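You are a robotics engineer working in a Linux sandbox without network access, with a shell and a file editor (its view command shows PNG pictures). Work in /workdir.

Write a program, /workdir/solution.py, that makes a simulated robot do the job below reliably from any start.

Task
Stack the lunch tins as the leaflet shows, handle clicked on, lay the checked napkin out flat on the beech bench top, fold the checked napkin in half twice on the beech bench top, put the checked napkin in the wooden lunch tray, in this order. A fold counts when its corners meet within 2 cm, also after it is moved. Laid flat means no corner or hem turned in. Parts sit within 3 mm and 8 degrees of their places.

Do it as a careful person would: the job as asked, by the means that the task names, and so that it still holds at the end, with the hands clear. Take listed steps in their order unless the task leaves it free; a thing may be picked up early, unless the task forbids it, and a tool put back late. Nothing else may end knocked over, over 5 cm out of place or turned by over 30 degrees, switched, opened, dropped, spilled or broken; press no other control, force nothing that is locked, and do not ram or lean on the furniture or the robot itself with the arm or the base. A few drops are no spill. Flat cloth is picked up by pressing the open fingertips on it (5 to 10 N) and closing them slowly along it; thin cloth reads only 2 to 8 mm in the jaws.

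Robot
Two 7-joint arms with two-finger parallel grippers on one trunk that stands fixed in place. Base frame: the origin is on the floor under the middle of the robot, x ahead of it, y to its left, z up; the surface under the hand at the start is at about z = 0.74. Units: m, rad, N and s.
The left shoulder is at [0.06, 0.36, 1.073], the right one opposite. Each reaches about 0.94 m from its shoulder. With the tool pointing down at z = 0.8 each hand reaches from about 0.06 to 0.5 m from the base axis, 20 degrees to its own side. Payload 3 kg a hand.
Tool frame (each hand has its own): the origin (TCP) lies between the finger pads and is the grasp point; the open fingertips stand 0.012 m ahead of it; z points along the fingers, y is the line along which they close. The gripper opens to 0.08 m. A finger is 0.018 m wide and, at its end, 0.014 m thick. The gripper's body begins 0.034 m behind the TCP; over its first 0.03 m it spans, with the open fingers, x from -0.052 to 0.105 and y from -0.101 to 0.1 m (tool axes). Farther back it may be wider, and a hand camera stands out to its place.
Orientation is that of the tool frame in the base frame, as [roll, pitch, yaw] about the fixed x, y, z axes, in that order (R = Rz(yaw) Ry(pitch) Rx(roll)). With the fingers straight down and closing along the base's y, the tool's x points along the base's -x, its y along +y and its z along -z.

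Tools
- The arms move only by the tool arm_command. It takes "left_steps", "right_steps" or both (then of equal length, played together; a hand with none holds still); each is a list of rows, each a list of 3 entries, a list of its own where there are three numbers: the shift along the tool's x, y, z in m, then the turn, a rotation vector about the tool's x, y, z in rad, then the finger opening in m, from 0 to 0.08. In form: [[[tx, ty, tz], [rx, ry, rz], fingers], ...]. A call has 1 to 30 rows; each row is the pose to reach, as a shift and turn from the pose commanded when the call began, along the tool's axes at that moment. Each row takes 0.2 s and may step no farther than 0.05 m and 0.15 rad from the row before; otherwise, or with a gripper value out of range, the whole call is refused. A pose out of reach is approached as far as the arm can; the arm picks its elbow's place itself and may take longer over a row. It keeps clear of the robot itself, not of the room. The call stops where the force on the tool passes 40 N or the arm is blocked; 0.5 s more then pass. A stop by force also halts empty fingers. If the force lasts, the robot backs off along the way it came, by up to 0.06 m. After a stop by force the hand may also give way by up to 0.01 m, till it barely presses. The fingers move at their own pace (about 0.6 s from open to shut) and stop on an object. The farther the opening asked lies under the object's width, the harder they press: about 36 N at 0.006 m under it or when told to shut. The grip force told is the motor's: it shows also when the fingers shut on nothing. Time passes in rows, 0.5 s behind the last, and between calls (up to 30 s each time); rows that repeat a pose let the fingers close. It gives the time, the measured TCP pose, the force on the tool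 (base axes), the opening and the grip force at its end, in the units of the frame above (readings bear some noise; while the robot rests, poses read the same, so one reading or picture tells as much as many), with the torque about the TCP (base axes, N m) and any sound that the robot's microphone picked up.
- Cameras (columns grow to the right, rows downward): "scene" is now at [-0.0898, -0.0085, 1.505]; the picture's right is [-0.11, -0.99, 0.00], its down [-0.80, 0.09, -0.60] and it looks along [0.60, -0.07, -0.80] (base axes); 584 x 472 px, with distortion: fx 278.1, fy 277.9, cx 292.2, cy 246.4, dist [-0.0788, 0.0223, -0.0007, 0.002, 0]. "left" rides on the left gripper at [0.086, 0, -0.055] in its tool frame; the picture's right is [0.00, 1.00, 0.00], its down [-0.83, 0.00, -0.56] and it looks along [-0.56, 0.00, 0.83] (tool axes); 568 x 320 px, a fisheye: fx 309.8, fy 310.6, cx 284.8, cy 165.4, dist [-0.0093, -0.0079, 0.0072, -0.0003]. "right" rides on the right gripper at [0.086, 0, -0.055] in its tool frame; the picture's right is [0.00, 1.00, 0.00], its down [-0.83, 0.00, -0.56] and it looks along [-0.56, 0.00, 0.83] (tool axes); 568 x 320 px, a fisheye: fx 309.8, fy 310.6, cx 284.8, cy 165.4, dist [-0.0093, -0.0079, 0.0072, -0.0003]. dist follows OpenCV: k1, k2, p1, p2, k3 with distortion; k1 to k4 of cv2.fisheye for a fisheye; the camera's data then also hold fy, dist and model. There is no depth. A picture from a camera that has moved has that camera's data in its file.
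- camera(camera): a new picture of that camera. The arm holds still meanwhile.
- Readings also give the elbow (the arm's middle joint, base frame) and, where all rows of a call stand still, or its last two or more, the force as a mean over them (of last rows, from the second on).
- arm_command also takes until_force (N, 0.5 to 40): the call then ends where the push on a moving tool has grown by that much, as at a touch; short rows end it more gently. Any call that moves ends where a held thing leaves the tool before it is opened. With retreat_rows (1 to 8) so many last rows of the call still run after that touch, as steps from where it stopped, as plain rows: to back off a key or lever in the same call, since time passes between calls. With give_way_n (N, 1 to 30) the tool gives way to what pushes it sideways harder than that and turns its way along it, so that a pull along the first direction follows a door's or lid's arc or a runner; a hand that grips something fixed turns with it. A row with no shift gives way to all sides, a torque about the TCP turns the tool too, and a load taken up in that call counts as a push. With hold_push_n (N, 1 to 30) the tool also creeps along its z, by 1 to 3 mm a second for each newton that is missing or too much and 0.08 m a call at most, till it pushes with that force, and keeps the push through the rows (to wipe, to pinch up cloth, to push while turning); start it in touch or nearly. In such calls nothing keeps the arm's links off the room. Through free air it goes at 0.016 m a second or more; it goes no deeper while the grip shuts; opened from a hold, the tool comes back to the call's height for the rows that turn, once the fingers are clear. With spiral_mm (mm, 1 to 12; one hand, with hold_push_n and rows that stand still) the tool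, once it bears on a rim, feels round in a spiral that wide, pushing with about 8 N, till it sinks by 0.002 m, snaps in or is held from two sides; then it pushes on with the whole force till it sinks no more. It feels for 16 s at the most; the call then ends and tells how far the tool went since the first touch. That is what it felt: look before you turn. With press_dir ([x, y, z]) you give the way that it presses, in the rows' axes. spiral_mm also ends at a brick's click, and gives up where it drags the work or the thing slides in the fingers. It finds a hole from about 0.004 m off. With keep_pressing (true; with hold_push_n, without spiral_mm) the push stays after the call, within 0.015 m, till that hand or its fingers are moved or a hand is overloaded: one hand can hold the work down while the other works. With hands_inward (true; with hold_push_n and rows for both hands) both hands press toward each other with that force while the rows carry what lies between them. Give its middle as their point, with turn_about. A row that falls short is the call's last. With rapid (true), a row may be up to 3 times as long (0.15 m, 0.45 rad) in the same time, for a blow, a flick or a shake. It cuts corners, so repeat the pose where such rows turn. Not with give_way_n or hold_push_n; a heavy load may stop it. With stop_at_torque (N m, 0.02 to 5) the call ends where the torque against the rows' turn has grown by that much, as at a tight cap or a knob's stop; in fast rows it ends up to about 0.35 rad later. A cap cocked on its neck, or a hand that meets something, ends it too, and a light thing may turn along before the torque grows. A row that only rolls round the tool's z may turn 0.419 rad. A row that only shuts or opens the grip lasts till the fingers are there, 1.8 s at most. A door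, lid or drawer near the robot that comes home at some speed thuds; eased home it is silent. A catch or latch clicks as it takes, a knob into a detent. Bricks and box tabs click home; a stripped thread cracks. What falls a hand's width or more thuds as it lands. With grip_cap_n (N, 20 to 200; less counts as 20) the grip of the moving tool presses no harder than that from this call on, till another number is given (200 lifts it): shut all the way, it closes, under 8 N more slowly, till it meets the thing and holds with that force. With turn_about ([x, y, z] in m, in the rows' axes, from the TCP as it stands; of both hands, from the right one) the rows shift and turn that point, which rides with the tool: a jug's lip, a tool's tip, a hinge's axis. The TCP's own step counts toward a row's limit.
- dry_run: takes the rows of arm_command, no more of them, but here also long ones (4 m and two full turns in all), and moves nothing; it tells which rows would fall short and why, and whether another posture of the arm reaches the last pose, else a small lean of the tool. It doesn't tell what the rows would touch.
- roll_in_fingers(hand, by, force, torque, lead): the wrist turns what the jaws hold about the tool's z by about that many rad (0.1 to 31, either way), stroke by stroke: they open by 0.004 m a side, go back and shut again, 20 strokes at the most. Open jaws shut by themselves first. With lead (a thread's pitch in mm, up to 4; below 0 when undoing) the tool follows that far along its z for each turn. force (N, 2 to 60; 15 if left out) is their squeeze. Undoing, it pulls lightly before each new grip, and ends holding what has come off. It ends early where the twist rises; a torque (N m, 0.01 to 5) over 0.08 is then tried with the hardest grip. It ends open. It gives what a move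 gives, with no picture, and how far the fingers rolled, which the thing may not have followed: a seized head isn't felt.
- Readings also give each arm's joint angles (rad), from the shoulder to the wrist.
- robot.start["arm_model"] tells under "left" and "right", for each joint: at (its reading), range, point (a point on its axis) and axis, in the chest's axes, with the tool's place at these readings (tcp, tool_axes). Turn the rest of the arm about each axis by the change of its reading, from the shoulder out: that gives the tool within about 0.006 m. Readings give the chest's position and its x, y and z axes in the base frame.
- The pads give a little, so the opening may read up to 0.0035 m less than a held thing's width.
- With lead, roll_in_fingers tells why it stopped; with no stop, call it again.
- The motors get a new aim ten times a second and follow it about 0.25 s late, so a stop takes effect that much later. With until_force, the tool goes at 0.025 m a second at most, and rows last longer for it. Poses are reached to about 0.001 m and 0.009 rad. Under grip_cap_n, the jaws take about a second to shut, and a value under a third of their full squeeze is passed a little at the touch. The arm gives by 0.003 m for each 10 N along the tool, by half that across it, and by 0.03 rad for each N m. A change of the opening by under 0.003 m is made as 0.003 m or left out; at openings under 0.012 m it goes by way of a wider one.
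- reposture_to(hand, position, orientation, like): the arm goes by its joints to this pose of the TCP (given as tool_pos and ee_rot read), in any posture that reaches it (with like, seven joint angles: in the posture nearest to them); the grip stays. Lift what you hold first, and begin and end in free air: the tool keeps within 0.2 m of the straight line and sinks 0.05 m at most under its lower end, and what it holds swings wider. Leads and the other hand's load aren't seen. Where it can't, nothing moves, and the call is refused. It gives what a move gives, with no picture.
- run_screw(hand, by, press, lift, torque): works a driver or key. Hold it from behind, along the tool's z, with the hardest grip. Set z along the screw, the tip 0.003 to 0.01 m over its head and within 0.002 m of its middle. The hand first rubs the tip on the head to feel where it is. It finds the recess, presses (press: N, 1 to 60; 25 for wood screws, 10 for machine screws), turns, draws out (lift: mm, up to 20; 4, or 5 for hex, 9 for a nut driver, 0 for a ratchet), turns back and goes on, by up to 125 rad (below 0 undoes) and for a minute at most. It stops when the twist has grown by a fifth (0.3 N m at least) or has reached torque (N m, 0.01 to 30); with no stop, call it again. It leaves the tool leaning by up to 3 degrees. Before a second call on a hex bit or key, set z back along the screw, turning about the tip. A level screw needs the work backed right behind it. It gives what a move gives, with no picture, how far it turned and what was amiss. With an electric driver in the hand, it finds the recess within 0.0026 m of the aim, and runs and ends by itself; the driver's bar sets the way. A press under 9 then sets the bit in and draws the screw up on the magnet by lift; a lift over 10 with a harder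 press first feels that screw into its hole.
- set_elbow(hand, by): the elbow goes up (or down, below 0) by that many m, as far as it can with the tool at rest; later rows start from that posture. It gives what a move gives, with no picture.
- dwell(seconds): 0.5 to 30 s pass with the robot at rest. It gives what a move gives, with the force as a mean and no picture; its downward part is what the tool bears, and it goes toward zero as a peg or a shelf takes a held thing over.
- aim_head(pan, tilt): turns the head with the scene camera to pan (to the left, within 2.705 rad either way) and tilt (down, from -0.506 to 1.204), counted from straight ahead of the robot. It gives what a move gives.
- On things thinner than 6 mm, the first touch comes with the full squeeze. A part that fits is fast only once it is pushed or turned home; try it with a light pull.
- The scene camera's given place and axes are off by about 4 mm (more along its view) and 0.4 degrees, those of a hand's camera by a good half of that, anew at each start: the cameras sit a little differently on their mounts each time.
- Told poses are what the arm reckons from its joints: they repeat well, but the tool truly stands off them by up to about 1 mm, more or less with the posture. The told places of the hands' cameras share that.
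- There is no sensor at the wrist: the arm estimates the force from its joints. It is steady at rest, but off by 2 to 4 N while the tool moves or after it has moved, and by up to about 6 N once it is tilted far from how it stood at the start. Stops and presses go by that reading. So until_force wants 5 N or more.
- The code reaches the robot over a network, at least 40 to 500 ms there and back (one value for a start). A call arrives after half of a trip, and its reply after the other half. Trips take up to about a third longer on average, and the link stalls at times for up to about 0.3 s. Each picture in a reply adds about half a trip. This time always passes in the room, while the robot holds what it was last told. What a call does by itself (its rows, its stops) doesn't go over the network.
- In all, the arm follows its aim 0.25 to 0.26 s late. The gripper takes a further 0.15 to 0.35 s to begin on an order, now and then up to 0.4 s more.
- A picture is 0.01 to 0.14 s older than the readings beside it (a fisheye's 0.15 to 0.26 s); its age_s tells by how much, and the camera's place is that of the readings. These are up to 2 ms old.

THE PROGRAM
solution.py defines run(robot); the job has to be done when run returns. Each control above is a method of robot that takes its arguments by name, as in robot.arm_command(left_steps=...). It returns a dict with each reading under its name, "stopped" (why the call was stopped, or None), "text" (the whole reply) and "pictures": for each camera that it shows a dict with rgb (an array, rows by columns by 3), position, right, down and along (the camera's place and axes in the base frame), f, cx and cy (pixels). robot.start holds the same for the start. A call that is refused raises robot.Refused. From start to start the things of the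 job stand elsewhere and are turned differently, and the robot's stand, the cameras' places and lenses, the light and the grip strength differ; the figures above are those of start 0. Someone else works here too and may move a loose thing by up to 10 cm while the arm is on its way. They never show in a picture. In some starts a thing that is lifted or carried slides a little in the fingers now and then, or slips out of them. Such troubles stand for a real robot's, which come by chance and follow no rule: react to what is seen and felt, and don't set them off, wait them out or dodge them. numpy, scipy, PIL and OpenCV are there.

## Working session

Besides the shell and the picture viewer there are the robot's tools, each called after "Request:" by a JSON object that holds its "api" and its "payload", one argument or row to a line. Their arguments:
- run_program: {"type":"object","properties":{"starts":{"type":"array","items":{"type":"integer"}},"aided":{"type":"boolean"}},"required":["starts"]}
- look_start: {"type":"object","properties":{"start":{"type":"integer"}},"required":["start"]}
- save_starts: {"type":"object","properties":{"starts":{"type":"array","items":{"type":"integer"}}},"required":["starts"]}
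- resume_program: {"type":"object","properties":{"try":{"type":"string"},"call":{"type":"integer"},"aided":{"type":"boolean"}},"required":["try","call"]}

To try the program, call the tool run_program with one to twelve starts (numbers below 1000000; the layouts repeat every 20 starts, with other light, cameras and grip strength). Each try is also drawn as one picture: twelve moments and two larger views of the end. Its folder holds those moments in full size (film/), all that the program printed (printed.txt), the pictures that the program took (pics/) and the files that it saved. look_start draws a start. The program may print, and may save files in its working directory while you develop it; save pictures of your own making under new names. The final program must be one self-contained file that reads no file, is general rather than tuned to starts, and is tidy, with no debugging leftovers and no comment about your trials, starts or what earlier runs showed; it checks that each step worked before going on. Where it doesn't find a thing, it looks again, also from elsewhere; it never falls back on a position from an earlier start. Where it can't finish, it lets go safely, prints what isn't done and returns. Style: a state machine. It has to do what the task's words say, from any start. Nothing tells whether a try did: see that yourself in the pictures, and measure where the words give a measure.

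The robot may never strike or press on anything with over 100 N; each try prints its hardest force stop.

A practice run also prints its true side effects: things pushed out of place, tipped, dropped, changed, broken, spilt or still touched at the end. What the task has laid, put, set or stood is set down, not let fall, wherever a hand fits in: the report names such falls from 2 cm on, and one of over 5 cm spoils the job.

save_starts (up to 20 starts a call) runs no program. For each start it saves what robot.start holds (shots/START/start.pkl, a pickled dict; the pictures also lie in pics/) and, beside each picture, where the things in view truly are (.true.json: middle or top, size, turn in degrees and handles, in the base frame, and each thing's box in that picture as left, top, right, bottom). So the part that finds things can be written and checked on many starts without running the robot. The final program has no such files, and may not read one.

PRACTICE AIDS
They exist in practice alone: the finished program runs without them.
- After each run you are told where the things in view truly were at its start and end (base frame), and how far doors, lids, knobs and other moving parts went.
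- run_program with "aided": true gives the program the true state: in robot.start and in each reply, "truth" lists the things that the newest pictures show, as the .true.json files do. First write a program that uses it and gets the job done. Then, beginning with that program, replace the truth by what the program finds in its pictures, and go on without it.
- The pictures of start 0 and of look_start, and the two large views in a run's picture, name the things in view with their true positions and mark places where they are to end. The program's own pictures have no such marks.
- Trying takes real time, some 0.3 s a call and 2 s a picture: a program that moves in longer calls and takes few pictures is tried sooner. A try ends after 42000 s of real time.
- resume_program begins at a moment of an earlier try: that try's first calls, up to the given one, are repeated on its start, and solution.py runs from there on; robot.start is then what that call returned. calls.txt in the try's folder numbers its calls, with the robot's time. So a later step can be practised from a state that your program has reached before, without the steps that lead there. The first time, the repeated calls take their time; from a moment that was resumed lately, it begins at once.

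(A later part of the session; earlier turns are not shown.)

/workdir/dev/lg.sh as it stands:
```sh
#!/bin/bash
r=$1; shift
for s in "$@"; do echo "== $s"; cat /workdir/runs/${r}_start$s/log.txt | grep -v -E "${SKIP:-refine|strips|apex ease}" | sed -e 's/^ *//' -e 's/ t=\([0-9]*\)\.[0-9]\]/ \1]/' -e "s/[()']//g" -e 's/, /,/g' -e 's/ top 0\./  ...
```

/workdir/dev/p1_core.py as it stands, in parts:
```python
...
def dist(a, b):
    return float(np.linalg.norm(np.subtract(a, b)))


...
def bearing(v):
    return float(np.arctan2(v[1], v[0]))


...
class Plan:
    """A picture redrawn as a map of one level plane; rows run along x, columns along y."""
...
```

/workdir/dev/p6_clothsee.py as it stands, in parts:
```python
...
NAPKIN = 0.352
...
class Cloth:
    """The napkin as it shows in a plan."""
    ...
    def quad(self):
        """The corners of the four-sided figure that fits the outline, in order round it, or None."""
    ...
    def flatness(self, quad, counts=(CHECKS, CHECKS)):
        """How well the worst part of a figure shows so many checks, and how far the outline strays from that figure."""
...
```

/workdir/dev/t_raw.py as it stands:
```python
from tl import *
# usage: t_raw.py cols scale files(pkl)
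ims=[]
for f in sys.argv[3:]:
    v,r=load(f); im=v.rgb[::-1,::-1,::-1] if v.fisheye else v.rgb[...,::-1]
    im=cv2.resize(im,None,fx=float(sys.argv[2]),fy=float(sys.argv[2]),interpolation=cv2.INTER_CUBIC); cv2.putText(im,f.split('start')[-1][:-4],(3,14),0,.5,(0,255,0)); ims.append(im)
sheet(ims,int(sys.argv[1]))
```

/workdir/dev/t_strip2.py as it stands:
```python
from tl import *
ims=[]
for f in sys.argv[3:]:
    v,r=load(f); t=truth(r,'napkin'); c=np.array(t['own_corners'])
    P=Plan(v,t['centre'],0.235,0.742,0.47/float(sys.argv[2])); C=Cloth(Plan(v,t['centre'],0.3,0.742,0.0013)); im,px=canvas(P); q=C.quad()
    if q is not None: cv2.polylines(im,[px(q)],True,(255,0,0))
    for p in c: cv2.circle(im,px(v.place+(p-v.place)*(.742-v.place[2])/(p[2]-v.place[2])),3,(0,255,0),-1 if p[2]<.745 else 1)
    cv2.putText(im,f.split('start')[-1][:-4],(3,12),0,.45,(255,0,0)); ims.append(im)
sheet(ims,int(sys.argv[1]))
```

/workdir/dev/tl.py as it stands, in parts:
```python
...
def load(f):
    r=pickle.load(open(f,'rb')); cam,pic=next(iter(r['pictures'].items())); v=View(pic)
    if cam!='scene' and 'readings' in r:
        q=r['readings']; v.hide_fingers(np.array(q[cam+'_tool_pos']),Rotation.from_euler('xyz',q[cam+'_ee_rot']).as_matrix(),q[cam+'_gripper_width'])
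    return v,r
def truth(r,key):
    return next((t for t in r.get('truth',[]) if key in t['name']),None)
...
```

```bash
cd /workdir/dev; cat ed.py | head -30; W=190 ./lg.sh 057 154 | sed -n '/## fold_twice/,$p' | head -50; R=../runs/057_start; ls ${R}154/*.pkl | tail -22 | xargs -n1 basename | tr '\n' ' '
```

```text
import re
class Ed:
    def __init__(s,f): s.f='/workdir/dev/'+f; s.s=open(s.f).read()
    def sub(s,a,b,n=1):
        if s.s.count(a)!=n: print('!!! SUB FAILED',s.s.count(a),a[:80]); return s
        s.s=s.s.replace(a,b); return s
    def method(s,name,new):
        m=re.search(r'(    @(staticmethod|property)\n)?    def %s\(.*?(?=\n    (def |@|# ---)|\n\n(def |class |# ---|@)|\Z)'%name,s.s,re.S)
        if not m: print('!!! NO METHOD',name); return s
        s.s=s.s[:m.start()]+(new.strip('\n')+'\n' if new else '')+s.s[m.end()+(not new):]; return s
    def func(s,name,new):
        m=re.search(r'^def %s\(.*?(?=\n\n(def |class |# ---|@)|\Z)'%name,s.s,re.S|re.M)
        s.s=s.s[:m.start()]+new.strip('\n')+'\n'+s.s[m.end():]; return s
    def save(s): open(s.f,'w').write(s.s)
## fold_twice 282.0
plan [0.495,-0.04] 90.0 1 0.0244
[157 287] on_border open 0.51 ^755 [[619,66,14],[621,62,10],[348,-157,0],[354,-159,1]] P6,6
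border [-1,1,-1,3]
hem left 0
[162 t=296] press [l,34.7,15.4,8,r,2.8,15.1,7]
jaws [3.5,2.8] left
lifted [3.5,2.8]
[166 302] spy open 0.39 ^821 [[596,5,13],[597,2,10],[410,-150,0],[418,-152,1]] P4,8
[168 306] hung open 0.07 ^926 [[720,56,12],[710,51,10],[698,61,5],[696,52,13]] S24
unwind right [-0.1,0.5,0.7,1.7,-0.0,1.5,0.7] [0.3,0.4,0.2,1.7,0.2,1.5,0.5] 0.0003 320.6
[175 320] folded open 0.25 ^762 [[577,64,15],[575,61,12],[578,67,1],[569,67,1]] S16
folded [2,1,0,-5] 1.0052 0.93 0.004
## fetch_tray 320.6
[177 323] locate open 0.25 ^762 [[577,64,15],[575,61,12],[578,67,1],[569,67,1]] S16
tray [0.4693,-0.5005,0.7605] -0.4512 0.5525
## fill_tray 335.3
[185 339] folded open 0.25 ^762 [[577,64,15],[575,61,12],[578,67,1],[569,67,1]] S16
folded [2,1,0,-5] 1.0094 0.9441 0.0033
[187 344] close_look open 0.25 ^762 [[577,64,15],[575,61,12],[578,67,1],[569,67,1]] S16
[192 t=353] press [l,2.1,16.4,8,r,3.2,15.0,7]
lifted [2.1,3.2]
[194 353] spy open 0.23 ^797 [[575,64,15],[575,61,12],[577,67,2],[569,67,1]] S15
[200 364] folded open 0.25 ^762 [[576,64,15],[575,61,12],[577,67,2],[569,67,1]] S15
folded [0,-2,0,2] 1.011 0.9808 0.0043
[202 369] close_look open 0.25 ^762 [[576,64,15],[575,61,12],[577,67,2],[569,67,1]] S15
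[207 t=377] press [l,2.1,16.3,8,r,2.8,15.2,9]
lifted [2.1,2.8]
[209 378] spy open 0.22 ^796 [[569,58,16],[570,55,13],[573,63,2],[565,63,1]] S16
[215 389] folded open 0.25 ^762 [[575,59,14],[573,57,12],[575,65,2],[567,64,1]] S16
folded [-3,-6,3,0] 0.9866 0.8492 0.0036
[217 394] close_look open 0.25 ^762 [[575,59,14],[573,57,12],[575,65,2],[567,64,1]] S16
[222 t=402] press [l,2.1,16.5,8,r,2.8,15.2,7]
lifted [2.1,2.4]
[224 403] spy open 0.22 ^796 [[572,64,14],[574,60,12],[574,68,2],[567,68,1]] S15
TROUBLE the folded napkin was not caught []
## park_tray 415.4
[233 418] locate open 0.25 ^764 [[575,64,14],[576,60,12],[577,68,3],[570,68,2]] S14
tray [0.4954,-0.3812,0.7589] 21.5651 0.5348
tray [0.4956,-0.3811,0.7597] 21.4094 0.5225
## flatten 432.9
[243 436] flatten open 0.25 ^764 [[575,64,14],[576,60,12],[577,68,3],[570,68,2]] S14
flat? 0.2464 0 0.352 0
[245 440] close_look open 0.25 ^764 [[575,64,14],[576,60,12],[577,68,3],[570,68,2]] S14
[249 t=451] press [r,2.1,16.6,7]
[255 463] take_far_end open 0.27 ^872 [[640,-462,121],[567,-307,0],[438,-62,0],[604,-254,0]] P64,209
span 0.4125 0.6496 -0.7854
[259 t=473] press [l,1.8,13.3,7]
plan [0.551,-0.12] 82.8648 -1 0.0205
[266 486] take_apex open 0.44 ^785 [[618,-360,29],[433,-121,0],[688,92,3],[478,-108,0]] P46,289
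177_locate.pkl 185_folded.pkl 187_close_look.pkl 188_close_look.pkl 194_spy.pkl 200_folded.pkl 202_close_look.pkl 203_close_look.pkl 209_spy.pkl 215_folded.pkl 217_close_look.pkl 218_close_look.pkl 224_spy.pkl 233_locate.pkl 235_locate.pkl 243_flatten.pkl 245_close_look.pkl 255_take_far_end.pkl 266_take_apex.pkl 277_flatten.pkl 279_close_look.pkl 280_close_look.pkl 
```

```bash
cd /workdir/dev; for s in 140 157 158; do W=190 ./lg.sh 057 $s | sed -n '/## fill_tray/,/## return/p' ; done; W=190 ./lg.sh 057 141 | sed -n '/## flatten/,$p' | grep -v -E "plan|press|lifted"
```

```text
## fill_tray 334.6
[155 339] folded open 0.26 ^757 [[549,47,4],[555,44,5],[553,42,0],[547,45,0]] S9
folded [-1,-1,2,3] 1.0153 0.9839 0.0042
[157 345] close_look open 0.26 ^757 [[549,47,4],[555,44,5],[553,42,0],[547,45,0]] S9
[162 t=355] press [l,4.2,16.1,7,r,2.9,15.6,8]
lifted [3.8,2.9]
[164 356] spy open 0.23 ^796 [[538,49,4],[543,47,5],[542,45,0],[536,47,0]] S8
[166 361] hung open 0.05 ^938 [[594,-287,25],[597,-292,21],[586,-288,18],[567,-296,17]] S30
[172 374] folded open 0.26 ^762 [[491,-303,10],[495,-305,10],[492,-301,5],[486,-301,5]] S11
folded [0,0,1,2] 1.0168 0.9866 0.0046
## return_tray 374.8
## fill_tray 343.9
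[175 348] folded open 0.26 ^754 [[586,-12,3],[587,-15,3],[588,-15,0],[583,-13,0]] S5
folded [3,0,3,5] 1.0484 0.9773 0.0038
[177 352] close_look open 0.26 ^754 [[586,-12,3],[587,-15,3],[588,-15,0],[583,-13,0]] S5
[182 t=360] press [l,4.0,16.2,12,r,2.9,15.8,3]
lifted [4.0,2.9]
[184 361] spy open 0.22 ^797 [[573,-4,3],[575,-6,3],[576,-6,0],[572,-6,0]] S4
[186 365] hung open 0.05 ^940 [[676,-217,28],[674,-221,26],[667,-223,19],[658,-230,20]] S23
[192 377] folded open 0.26 ^761 [[584,-251,9],[584,-251,8],[584,-250,6],[582,-252,5]] S4
folded [0,5,6,2] 1.0506 0.9806 0.0028
## return_tray 377.5
## fill_tray 356.1
[160 360] folded open 0.27 ^757 [[642,-10,6],[642,-13,5],[636,-16,0],[628,-13,0]] S15
folded [4,3,7,2] 1.0593 0.9797 0.0042
[162 367] close_look open 0.27 ^757 [[642,-10,6],[642,-13,5],[636,-16,0],[628,-13,0]] S15
[167 t=376] press [l,4.3,16.3,9,r,3.2,15.4,6]
lifted [4.1,2.9]
[169 377] spy open 0.23 ^797 [[631,-12,6],[632,-15,5],[625,-18,0],[617,-16,0]] S15
[171 381] hung open 0.05 ^938 [[609,-285,24],[601,-289,23],[585,-288,21],[567,-295,18]] S43
[177 396] folded open 0.26 ^756 [[492,-299,12],[494,-303,11],[491,-301,6],[491,-301,5]] S7
folded [4,4,5,3] 1.0627 0.9743 0.0032
## return_tray 396.4
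## flatten 170.0
[95 174] flatten open 0.20 ^825 [[574,-49,0],[527,-156,0],[601,-35,45],[466,106,27]] P54,116
flat? 0.1992 0 0.352 0
[97 177] close_look open 0.20 ^825 [[574,-49,0],[527,-156,0],[601,-35,45],[466,106,27]] P54,116
[106 197] take_far_end open 0.44 ^873 [[531,-243,19],[631,-439,116],[595,-238,0],[458,-52,17]] P66,204
span 0.4022 0.9463 -0.7854
[117 219] take_apex open 0.46 ^789 [[439,-116,0],[608,-333,27],[430,-87,4],[712,46,8]] P30,276
[128 243] flatten open 0.97 ^764 [[688,-256,0],[401,-267,0],[400,75,3],[746,67,16]]
flat? 0.9816 -0.0007 0.0155 4
[130 250] close_look open 0.97 ^764 [[688,-256,0],[401,-267,0],[400,75,3],[746,67,16]]
[144 276] flatten open 0.94 ^763 [[697,-253,0],[405,-261,0],[417,61,0],[761,76,10]]
flat? 0.9607 0.0816 0.0144 4
[146 280] close_look open 0.94 ^763 [[697,-253,0],[405,-261,0],[417,61,0],[761,76,10]]
[162 311] flatten open 0.98 ^762 [[732,-284,0],[413,-321,0],[378,19,1],[725,60,7]]
flat? 1.0005 0.1352 0.0096 4
[164 316] close_look open 0.98 ^762 [[732,-284,0],[413,-321,0],[378,19,1],[725,60,7]]
[179 350] flatten open 0.93 ^765 [[690,73,0],[691,-254,0],[402,-319,0],[345,19,8]]
flat? 0.9491 0 0.352 2
[181 354] close_look open 0.93 ^765 [[690,73,0],[691,-254,0],[402,-319,0],[345,19,8]]
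[196 386] flatten open 0.98 ^763 [[357,25,2],[686,84,0],[744,-259,2],[400,-310,22]]
flat? 0.9956 0.3572 0.0127 4
[198 389] close_look open 0.98 ^763 [[357,25,2],[686,84,0],[744,-259,2],[400,-310,22]]
[207 413] take_far_end open 0.48 ^872 [[378,-68,0],[555,-268,8],[648,-428,116],[560,-224,0]] P45,214
span 0.4424 0.1643 0.0
[218 436] take_apex open 0.39 ^789 [[769,75,0],[497,-98,2],[652,-353,29],[487,-86,3]] P15,299
unwind left [0.7,-0.6,-0.6,2.5,-0.4,1.2,-0.1] [0.1,-0.5,-0.0,2.5,-0.0,1.2,-0.4] 0.0004 461.9
unwind right [-0.0,0.2,0.6,1.4,0.1,1.9,0.6] [0.2,0.2,0.3,1.4,0.1,1.9,0.5] 0.0005 463.3
[231 463] flatten open 0.51 ^769 [[730,111,9],[395,58,1],[401,-252,1],[391,60,3]] P4,310
flat? 0.4925 0 0.352 0
[233 466] close_look open 0.51 ^769 [[730,111,9],[395,58,1],[401,-252,1],[391,60,3]] P4,310
[242 484] take_far_end open 0.34 ^878 [[524,-12,5],[526,-261,1],[646,-443,120],[510,-292,14]] P37,229
span 0.4194 0.3807 0.0
[253 507] take_apex open 0.49 ^791 [[767,104,6],[497,-116,0],[656,-354,30],[485,-102,13]] P22,287
[264 531] flatten open 0.52 ^760 [[730,98,9],[394,48,0],[411,-266,0],[386,62,9]] P18,314
flat? 0.5062 0 0.352 0
[266 535] close_look open 0.52 ^760 [[730,98,9],[394,48,0],[411,-266,0],[386,62,9]] P18,314
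[270 543] stopped in row 6 right hand: the force on the tool passed its limit at 41 N the reading
[275 553] take_far_end open 0.29 ^880 [[486,-30,0],[531,-242,0],[646,-443,118],[539,-291,0]] P49,216
span 0.4066 -0.4799 0.0
```

```bash
cd /workdir/dev; R=../runs/057_start; python3 t_strip2.py 4 390 ${R}141/128_flatten.pkl ${R}141/144_flatten.pkl ${R}141/162_flatten.pkl ${R}141/179_flatten.pkl ${R}141/196_flatten.pkl ${R}141/218_take_apex.pkl ${R}141/231_flatten.pkl ${R}141/253_take_apex.pkl; cp a.png b.png; python3 t_raw.py 3 0.92 ${R}154/185_folded.pkl ${R}154/187_close_look.pkl ${R}154/188_close_look.pkl ${R}154/194_spy.pkl ${R}154/209_spy.pkl ${R}140/164_spy.pkl ${R}140/155_folded.pkl ${R}140/157_close_look.pkl ${R}140/158_close_look.pkl
```

```text
(no output)
```

View /workdir/dev/b.png

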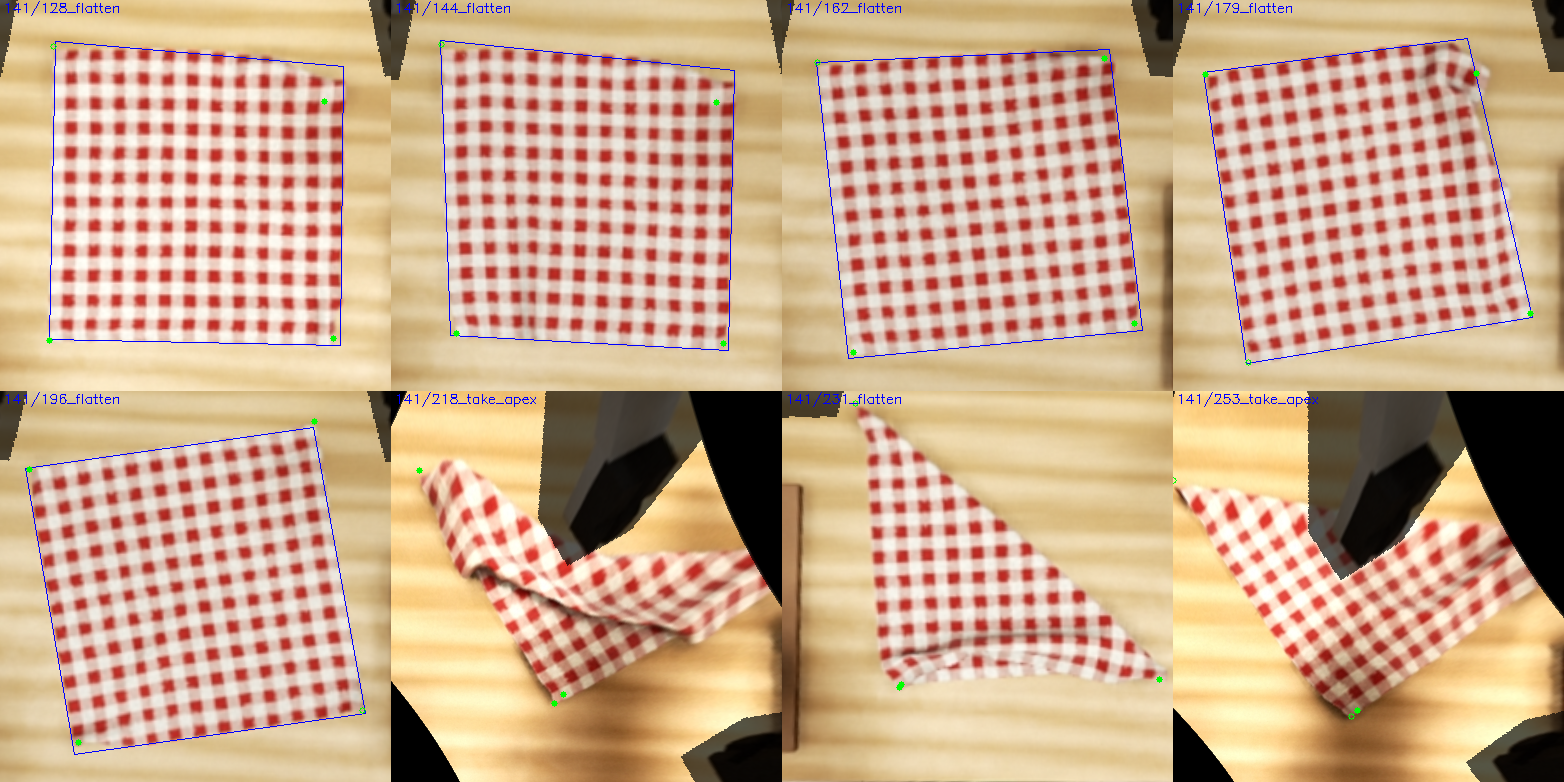

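View /workdir/dev/a.png

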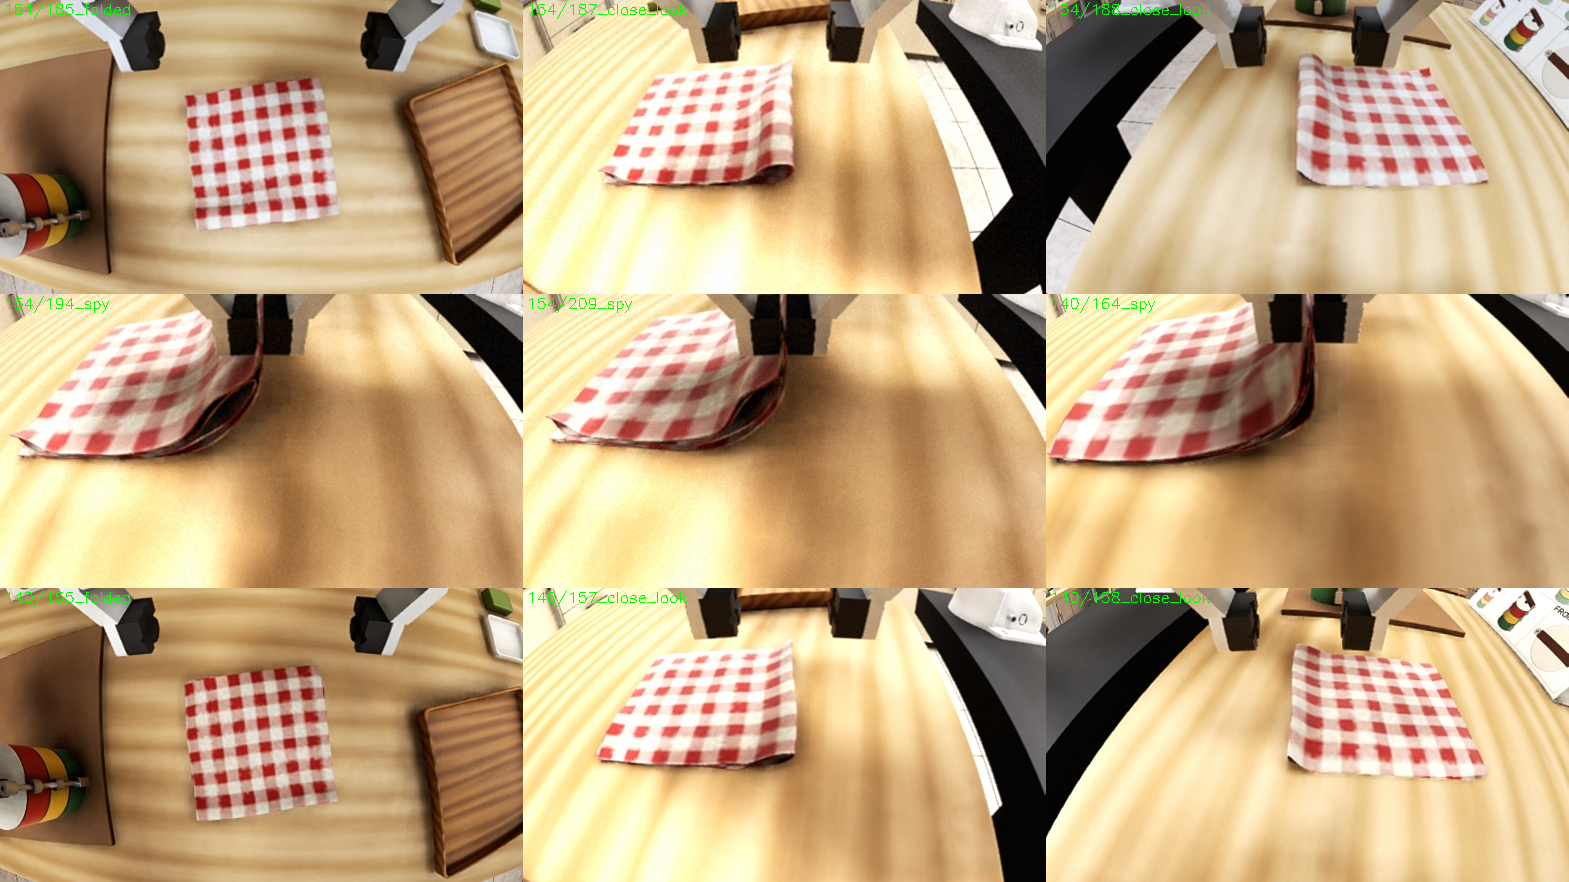

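```bash
cd /workdir/dev; W=140 ./lg.sh 057 141 | sed -n '/196 386/,$p' | grep -v -E "plan|unwind|close_look"; for s in 144 145 146 150; do W=140 ./lg.sh 057 $s | awk '/^==/{print} /TROUBLE the fold/{f=1} f' | grep -v -E "^(plan|unwind|tray|##|border|hem|lifted)|close_look|locate|on_border|hung|spy" | head -42; done
```

```text
[196 386] flatten open 0.98 ^763 [[357,25,2],[686,84,0],[744,-259,2],[400,-310,22]]
flat? 0.9956 0.3572 0.0127 4
[202 t=402] press [r,1.9,12.9,8]
[207 413] take_far_end open 0.48 ^872 [[378,-68,0],[555,-268,8],[648,-428,116],[560,-224,0]] P45,214
span 0.4424 0.1643 0.0
[211 t=423] press [l,1.9,12.0,8]
[218 436] take_apex open 0.39 ^789 [[769,75,0],[497,-98,2],[652,-353,29],[487,-86,3]] P15,299
[222 t=445] press [l,1.9,13.6,6]
[231 463] flatten open 0.51 ^769 [[730,111,9],[395,58,1],[401,-252,1],[391,60,3]] P4,310
flat? 0.4925 0 0.352 0
[237 t=474] press [r,2.4,12.0,9]
[242 484] take_far_end open 0.34 ^878 [[524,-12,5],[526,-261,1],[646,-443,120],[510,-292,14]] P37,229
span 0.4194 0.3807 0.0
[246 t=494] press [l,2.2,11.8,10]
[253 507] take_apex open 0.49 ^791 [[767,104,6],[497,-116,0],[656,-354,30],[485,-102,13]] P22,287
[257 t=516] press [l,2.2,13.3,8]
[264 531] flatten open 0.52 ^760 [[730,98,9],[394,48,0],[411,-266,0],[386,62,9]] P18,314
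flat? 0.5062 0 0.352 0
[270 t=543] press [r,2.2,11.8,2]
[270 543] stopped in row 6 right hand: the force on the tool passed its limit at 41 N the reading
[275 553] take_far_end open 0.29 ^880 [[486,-30,0],[531,-242,0],[646,-443,118],[539,-291,0]] P49,216
span 0.4066 -0.4799 0.0
[279 t=563] press [l,2.7,11.8,6]
== 144
TROUBLE the fold is not neat []
[202 397] flatten open 0.49 ^769 [[755,-244,1],[751,-249,0],[485,-18,0],[490,-17,16]] P6,16
flat? 0.4898 0 0.352 2
[208 t=412] press [r,2.2,16.6,9]
[213 424] take_far_end open 0.38 ^876 [[639,-547,104],[578,-391,0],[473,-129,5],[539,-291,0]] P107,175
span 0.4069 0.9106 0.7854
[217 t=433] press [l,2.2,14.2,9]
[224 446] take_apex open 0.46 ^786 [[631,-437,13],[454,-212,7],[680,21,0],[517,-182,1]] P70,260
[228 t=454] press [l,0.0,15.2,8]
[234 460] take_apex open 0.47 ^786 [[631,-437,13],[461,-216,12],[677,21,0],[512,-189,0]] P58,267
[238 t=470] press [l,4.9,16.6,8]
[245 486] flatten open 0.48 ^766 [[419,-405,0],[321,-107,11],[627,-1,0],[338,-99,0]] P21,305
flat? 0.4691 0 0.352 1
[251 t=495] press [r,55.2,12.6,-1]
[251 494] stopped in row 2 right hand: the force on the tool passed its limit at 40 N the reading
[252 t=497] press [r,14.1,12.7,-1]
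[252 496] stopped in row 1 right hand: the force on the tool passed its limit at 42 N the reading
[257 508] take_far_end open 0.36 ^888 [[642,-549,142],[553,-392,0],[535,-113,2],[571,-354,19]] P46,229
span 0.4089 0.4572 0.0
[261 t=517] press [l,2.7,13.3,9]
[268 531] take_apex open 0.51 ^796 [[598,-468,47],[447,-210,8],[710,-4,0],[513,-203,0]] P66,280
[272 t=540] press [l,2.2,15.1,7]
[274 544] stopped in row 15 right hand: the held thing left the tool; the commanded pose is now th
TROUBLE stopped in row 15 right hand: the held thing left the tool; the commanded pose is now the measured []
[283 562] flatten open 0.23 ^817 [[525,-208,0],[540,-203,10],[484,-195,4],[690,-158,0]] P18,43
flat? 0.2237 0 0.352 0
[289 t=576] press [r,2.0,14.5,8]
[295 588] take_far_end open 0.44 ^875 [[592,-318,11],[544,-162,0],[562,-416,15],[643,-552,70]] P102,163
span 0.3599 0.8883 0.7854
[299 t=597] press [l,2.2,14.3,7]
[306 610] take_apex open 0.58 ^792 [[415,-167,0],[714,-48,0],[495,-277,0],[602,-424,0]]
[310 t=618] press [l,2.1,14.2,8]
[318 635] flatten open 0.82 ^766 [[338,-77,1],[678,-67,0],[635,-402,2],[446,-381,0]]
flat? 0.8229 0 0.352 3
[325 t=647] press [r,2.2,14.9,1]
== 145
TROUBLE the fold is not neat []
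[154 341] flatten open 0.34 ^787 [[624,-7,0],[607,-276,0],[636,-91,0],[626,-21,0]] P14,70
flat? 0.3478 0 0.352 0
[160 t=358] press [r,0.0,15.6,7]
[170 t=381] press [r,2.8,15.9,9]
[176 399] take_far_end open 0.34 ^879 [[656,-507,127],[491,-319,2],[563,-329,0],[650,-500,106]] P22,72
span 0.2962 0.8556 -0.7854
[183 417] leave_on_trail open 0.30 ^804 [[635,-361,35],[491,-319,3],[563,-329,0],[600,-394,48]] P49,72
[191 t=438] press [r,2.2,13.9,10]
[197 452] take_far_end open 0.28 ^870 [[507,-242,1],[664,-455,27],[627,-468,0],[501,-219,0]] P23,47
span 0.3143 0.4788 0.0
[203 464] leave_on_trail open 0.26 ^798 [[506,-243,2],[660,-413,19],[608,-453,5],[501,-219,0]] P24,67
[211 t=482] press [r,2.2,13.7,9]
[217 497] take_far_end open 0.41 ^875 [[611,-393,0],[512,-156,0],[550,-311,11],[637,-499,78]] P102,134
span 0.3572 0.5002 -0.7854
[221 t=509] press [l,2.0,13.4,7]
[228 525] take_apex open 0.44 ^789 [[489,-217,13],[676,4,0],[437,-149,11],[604,-362,17]] P85,185
[232 t=536] press [l,2.0,13.6,8]
[239 551] flatten open 0.48 ^775 [[368,-136,2],[642,-96,15],[350,-62,9],[422,-360,5]] P76,230
flat? 0.4853 0 0.352 0
== 146
TROUBLE the fold is not neat []
[202 378] flatten open 0.27 ^771 [[613,118,13],[612,115,0],[618,86,0],[602,90,0]] S34
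flat? 0.2635 0 0.352 0
[208 t=392] press [r,1.8,15.4,7]
[214 407] take_far_end open 0.35 ^862 [[631,-409,106],[573,-211,0],[448,-18,0],[583,-176,-1]] P36,207
span 0.3969 0.9959 -0.7854
[218 t=416] press [l,2.0,13.3,8]
[225 431] take_apex open 0.49 ^775 [[635,-293,16],[444,-58,4],[675,140,24],[462,-3,0]] P58,257
[229 t=440] press [l,1.8,13.8,7]
[236 456] flatten open 0.97 ^759 [[397,-243,7],[403,85,6],[749,88,8],[744,-253,2]]
flat? 0.9816 0.532 0.012 2
[243 t=469] press [l,2.0,13.7,12,r,2.0,12.9,9]
[251 484] folded open 0.51 ^757 [[373,-101,5],[635,117,9],[647,122,6],[376,-101,0]] P5,13
folded [5,2,0,0] 1.0159 0.8672 0.0127
[258 t=499] press [l,35.8,15.9,7,r,2.2,14.7,9]
jaws [2.8,1.8] left
[272 527] folded open 0.30 ^770 [[595,126,0],[618,105,8],[678,68,0],[593,121,4]] S101
folded [-1,19,24,35] 1.202 -0.1035 0.0467
TROUBLE the fold is not neat []
== 150
TROUBLE the fold is not neat []
[153 331] flatten open 0.28 ^768 [[645,38,0],[675,-33,14],[670,-22,0],[645,32,0]] S78
flat? 0.2795 0 0.352 0
[159 t=347] press [r,1.9,15.7,7]
[165 364] take_far_end open 0.30 ^874 [[646,-438,131],[506,-262,0],[509,-26,5],[566,-262,0]] P59,233
span 0.3987 0.2279 0.0
[169 t=374] press [l,2.2,12.1,9]
[176 390] take_apex open 0.46 ^789 [[553,-360,39],[418,-119,1],[645,91,6],[385,-108,0]] P34,278
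[180 t=400] press [l,1.9,13.9,7]
[187 417] flatten open 0.96 ^755 [[349,-232,10],[432,93,0],[771,32,2],[634,-243,0]]
flat? 0.9727 0.0822 0.0319 2
[193 t=430] press [r,8.1,14.8,0]
[193 430] stopped in row 8 right hand: the force on the tool passed its limit at 56 N the reading
[194 t=433] press [r,1.9,13.7,0]
[194 432] stopped in row 3 right hand: the force on the tool passed its limit at 50 N the reading
[199 446] take_far_end open 0.41 ^875 [[631,-430,133],[527,-236,0],[555,7,0],[531,-263,0]] P27,235
span 0.4151 0.0 0.0
[203 t=456] press [l,2.6,13.5,8]
[210 473] take_apex open 0.54 ^790 [[567,-308,45],[388,-45,0],[643,172,7],[400,-53,0]] P14,308
[214 t=483] press [l,2.2,13.6,9]
[222 502] flatten open 0.99 ^756 [[374,-225,0],[427,114,0],[765,91,4],[691,-236,0]]
flat? 1.0084 0.8306 0.0229 2
[229 t=515] press [r,35.2,13.5,1]
[229 515] stopped in row 5 right hand: the force on the tool passed its limit at 51 N the reading
[230 t=517] press [r,1.9,13.4,4]
[230 516] stopped in row 1 right hand: the force on the tool passed its limit at 56 N the reading
[233 t=524] press [l,1.9,13.0,8]
[240 540] flatten open 0.97 ^762 [[400,-284,5],[404,29,0],[738,63,0],[721,-272,0]]
flat? 0.9699 0.0127 0.0206 4
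[247 t=555] press [r,2.2,14.0,1]
```

```bash
cd /workdir/dev; cat > t_tuck.py <<'E'
from tl import *
for run in sys.argv[1:]:
  for d in sorted(glob.glob(f'../runs/{run}_start*/')):
    out=[]
    for f in sorted(glob.glob(d+'*_flatten.pkl')):
        v,r=load(f); t=truth(r,'napkin')
        if not t or t['lies_open']<0.8: continue
        c=np.array(t['own_corners'])[:,:2]; m=c.mean(0); o=np.argsort([ (bearing(p-m))%(2*np.pi) for p in c]); c=c[o]  # FL NL NR FR
        e=[]
        for k in range(4):
            a,b,o_=c[k-1],c[(k+1)%4],c[(k+2)%4]
            e.append(int(1000*(NAPKIN-dist(c[k],b))))
        C=Cloth(Plan(v,t['centre'],0.31,0.742,0.00145)); q=C.quad(); ma,la=C.flatness(q) if q is not None else (0,0)
        out.append('%s L%d N%d R%d F%d m%.2f g%d'%(f.split('/')[-1][:3],*e,ma,la*1000))
    print(d[8:-1],' | '.join(out))
E
python3 t_tuck.py 053 054 057
```

```text
053_start110 111 L0 N14 R8 F-2 m0.96 g9
053_start121 
053_start123 115 L4 N32 R9 F-2 m0.07 g8 | 131 L7 N17 R23 F9 m0.04 g11 | 147 L7 N17 R27 F2 m0.10 g8 | 164 L3 N11 R7 F3 m0.47 g13 | 181 L67 N1 R44 F24 m0.11 g8 | 231 L17 N10 R22 F2 m-0.08 g10 | 248 L10 N6 R20 F7 m0.13 g12
053_start125 139 L11 N19 R26 F4 m0.03 g15 | 156 L4 N10 R11 F3 m0.90 g11
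053_start126 111 L5 N15 R4 F0 m0.80 g9
053_start127 115 L4 N15 R5 F0 m0.84 g15 | 132 L-1 N2 R4 F1 m0.96 g7
053_start128 180 L1 N11 R33 F16 m0.90 g14 | 182 L1 N11 R33 F16 m0.92 g15 | 199 L35 N6 R0 F19 m0.40 g11 | 215 L7 N-1 R10 F33 m0.01 g9 | 233 L18 N16 R13 F7 m0.71 g11
053_start131 111 L3 N15 R57 F3 m0.31 g12 | 128 L2 N10 R2 F-1 m0.97 g7
053_start133 111 L69 N25 R47 F5 m-0.01 g13 | 128 L69 N20 R51 F9 m-0.11 g12 | 144 L68 N18 R71 F44 m-0.06 g13 | 162 L71 N21 R43 F11 m-0.05 g13 | 179 L0 N8 R27 F28 m0.14 g13 | 212 L11 N14 R15 F12 m0.69 g10
053_start135 111 L0 N10 R8 F-1 m0.94 g7
053_start2 134 L4 N11 R2 F1 m0.91 g7
053_start4 
054_start110 050 L0 N7 R10 F3 m0.95 g12
054_start116 049 L2 N16 R14 F0 m0.38 g11 | 066 L7 N2 R6 F9 m0.81 g8
054_start117 090 L8 N15 R7 F7 m0.92 g10
054_start118 049 L8 N7 R9 F-1 m0.95 g12
054_start123 049 L5 N12 R49 F6 m0.19 g14 | 066 L1 N11 R8 F-2 m0.76 g10
054_start125 049 L10 N12 R3 F1 m0.83 g10
054_start126 049 L10 N21 R5 F-1 m0.79 g8
054_start128 050 L3 N12 R98 F28 m-0.10 g26 | 067 L0 N3 R8 F1 m0.91 g7
054_start133 144 L0 N9 R7 F5 m0.75 g10
054_start135 049 L1 N9 R7 F-2 m0.97 g9
054_start2 050 L9 N14 R-3 F0 m0.69 g7
054_start9 049 L1 N20 R9 F-1 m0.84 g15 | 066 L0 N7 R10 F3 m0.93 g10
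057_start140 111 L-2 N13 R6 F2 m0.79 g8
057_start141 128 L5 N9 R64 F23 m0.01 g15 | 144 L7 N29 R59 F16 m0.07 g14 | 162 L2 N10 R30 F7 m0.12 g9 | 179 L2 N9 R55 F24 m0.14 g14 | 196 L17 N14 R4 F4 m0.38 g12
057_start142 
057_start143 116 L8 N11 R7 F-2 m0.84 g5 | 172 L7 N15 R45 F30 m0.76 g31 | 190 L2 N14 R4 F0 m0.87 g7
057_start144 162 L5 N13 R41 F3 m-0.13 g12 | 180 L2 N5 R17 F9 m0.92 g7 | 318 L11 N29 R161 F14 m-0.03 g16
057_start145 111 L0 N7 R5 F2 m0.97 g5
057_start146 143 L17 N16 R20 F7 m0.23 g10 | 160 L13 N0 R10 F22 m0.58 g10 | 236 L5 N23 R4 F10 m0.53 g12
057_start148 111 L2 N19 R11 F1 m0.96 g7 | 166 L4 N13 R32 F6 m-0.06 g10 | 183 L15 N11 R10 F1 m0.95 g12
057_start150 112 L1 N16 R12 F0 m0.80 g12 | 187 L7 N16 R66 F44 m0.08 g31 | 222 L13 N8 R34 F16 m0.84 g22 | 240 L16 N38 R30 F16 m-0.01 g21
057_start154 140 L11 N11 R6 F4 m0.80 g9 | 277 L4 N14 R19 F6 m0.23 g8
057_start157 131 L4 N12 R1 F2 m0.93 g7
057_start158 115 L4 N12 R7 F0 m0.89 g7
```

```bash
cd /workdir/runs/057_start141; ls | grep -v pkl; sed -n 120,130p calls.txt | cut -c1-300; ls film
```

```text
calls.txt
film
film.png
log.txt
pics
printed.txt
solution.py
120 224.0 s arm_command
121 227.5 s arm_command
122 228.5 s arm_command
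123 232.5 s arm_command
124 235.9 s arm_command
125 237.7 s arm_command
126 239.6 s arm_command
127 243.3 s arm_command
128 243.4 s camera
129 250.8 s arm_command
130 250.9 s camera
00_0s.png
01_29s.png
02_58s.png
03_86s.png
04_117s.png
05_148s.png
06_188s.png
07_236s.png
08_295s.png
09_386s.png
10_482s.png
11_570s.png
```

```bash
cd /workdir/dev; cat > t_tuck2.py <<'E'
from tl import *
rows=[]
for run in sys.argv[1:]:
  for d in sorted(glob.glob(f'../runs/{run}_start*/')):
    fs=sorted(glob.glob(d+'*_flatten.pkl')+glob.glob(d+'*_take_apex.pkl'))
    for a,f in zip(fs,fs[1:]):
        if 'apex' not in a or 'flatten' not in f: continue
        v,r=load(f); t=truth(r,'napkin')
        if not t or t['lies_open']<0.8: continue
        q=load(a)[1]['readings']; A=Rotation.from_euler('xyz',q['right_ee_rot']).as_matrix()
        tw=np.degrees(bearing(-A[:,0]))-80
        c=np.array(t['own_corners'])[:,:2]; m=c.mean(0); o=np.argsort([ (bearing(p-m))%(2*np.pi) for p in c]); c=c[o]
        e=[int(1000*(NAPKIN-dist(c[k],c[(k+1)%4]))) for k in range(4)]
        rows.append((round(tw),d[8:-1],f[-15:-12],e,round(np.degrees(bearing(c[0]-c[3]))),round(q['right_gripper_width']*1000,1)))
for r in sorted(rows): print(*r)
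E
python3 t_tuck2.py 053 054 057
```

```text
-49 053_start110 111 [0, 14, 8, -2] 90 1.7
-48 053_start126 111 [5, 15, 4, 0] 90 2.2
-48 053_start127 115 [4, 15, 5, 0] 104 2.0
-46 053_start123 115 [4, 32, 9, -2] 109 2.3
-46 054_start125 049 [10, 12, 3, 1] 92 2.3
-46 054_start126 049 [10, 21, 5, -1] 92 2.2
-46 054_start9 049 [1, 20, 9, -1] 103 2.1
-46 057_start141 128 [5, 9, 64, 23] 80 2.2
-46 057_start144 162 [5, 13, 41, 3] 101 2.2
-46 057_start144 318 [11, 29, 161, 14] 83 1.8
-46 057_start148 111 [2, 19, 11, 1] 96 1.8
-46 057_start148 166 [4, 13, 32, 6] 92 2.0
-46 057_start154 140 [11, 11, 6, 4] 109 1.8
-46 057_start157 131 [4, 12, 1, 2] 110 2.0
-45 053_start131 111 [3, 15, 57, 3] 78 2.2
-45 054_start123 049 [5, 12, 49, 6] 99 2.0
-45 057_start146 143 [17, 16, 20, 7] 87 1.8
-43 053_start125 139 [11, 19, 26, 4] 91 2.3
-43 053_start135 111 [0, 10, 8, -1] 84 1.9
-43 054_start117 090 [8, 15, 7, 7] 102 2.2
-43 057_start154 277 [4, 14, 19, 6] 107 2.1
-42 053_start133 212 [11, 14, 15, 12] 92 2.2
-42 057_start143 116 [8, 11, 7, -2] 107 1.8
-42 057_start143 172 [7, 15, 45, 30] 99 2.1
-42 057_start146 236 [5, 23, 4, 10] 89 1.6
-40 053_start133 111 [69, 25, 47, 5] 93 1.8
-40 053_start2 134 [4, 11, 2, 1] 89 1.9
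-40 054_start110 050 [0, 7, 10, 3] 85 1.9
-40 054_start118 049 [8, 7, 9, -1] 112 1.5
-40 054_start128 050 [3, 12, 98, 28] 78 2.2
-40 054_start133 144 [0, 9, 7, 5] 93 2.2
-40 054_start135 049 [1, 9, 7, -2] 92 1.9
-40 057_start140 111 [-2, 13, 6, 2] 93 2.2
-40 057_start145 111 [0, 7, 5, 2] 102 1.8
-40 057_start150 112 [1, 16, 12, 0] 82 1.9
-40 057_start150 222 [13, 8, 34, 16] 77 1.9
-40 057_start158 115 [4, 12, 7, 0] 107 2.2
45 057_start150 187 [7, 16, 66, 44] 64 1.9
46 053_start128 180 [1, 11, 33, 16] 97 1.6
46 054_start116 049 [2, 16, 14, 0] 92 1.7
49 054_start2 050 [9, 14, -3, 0] 94 1.5
```

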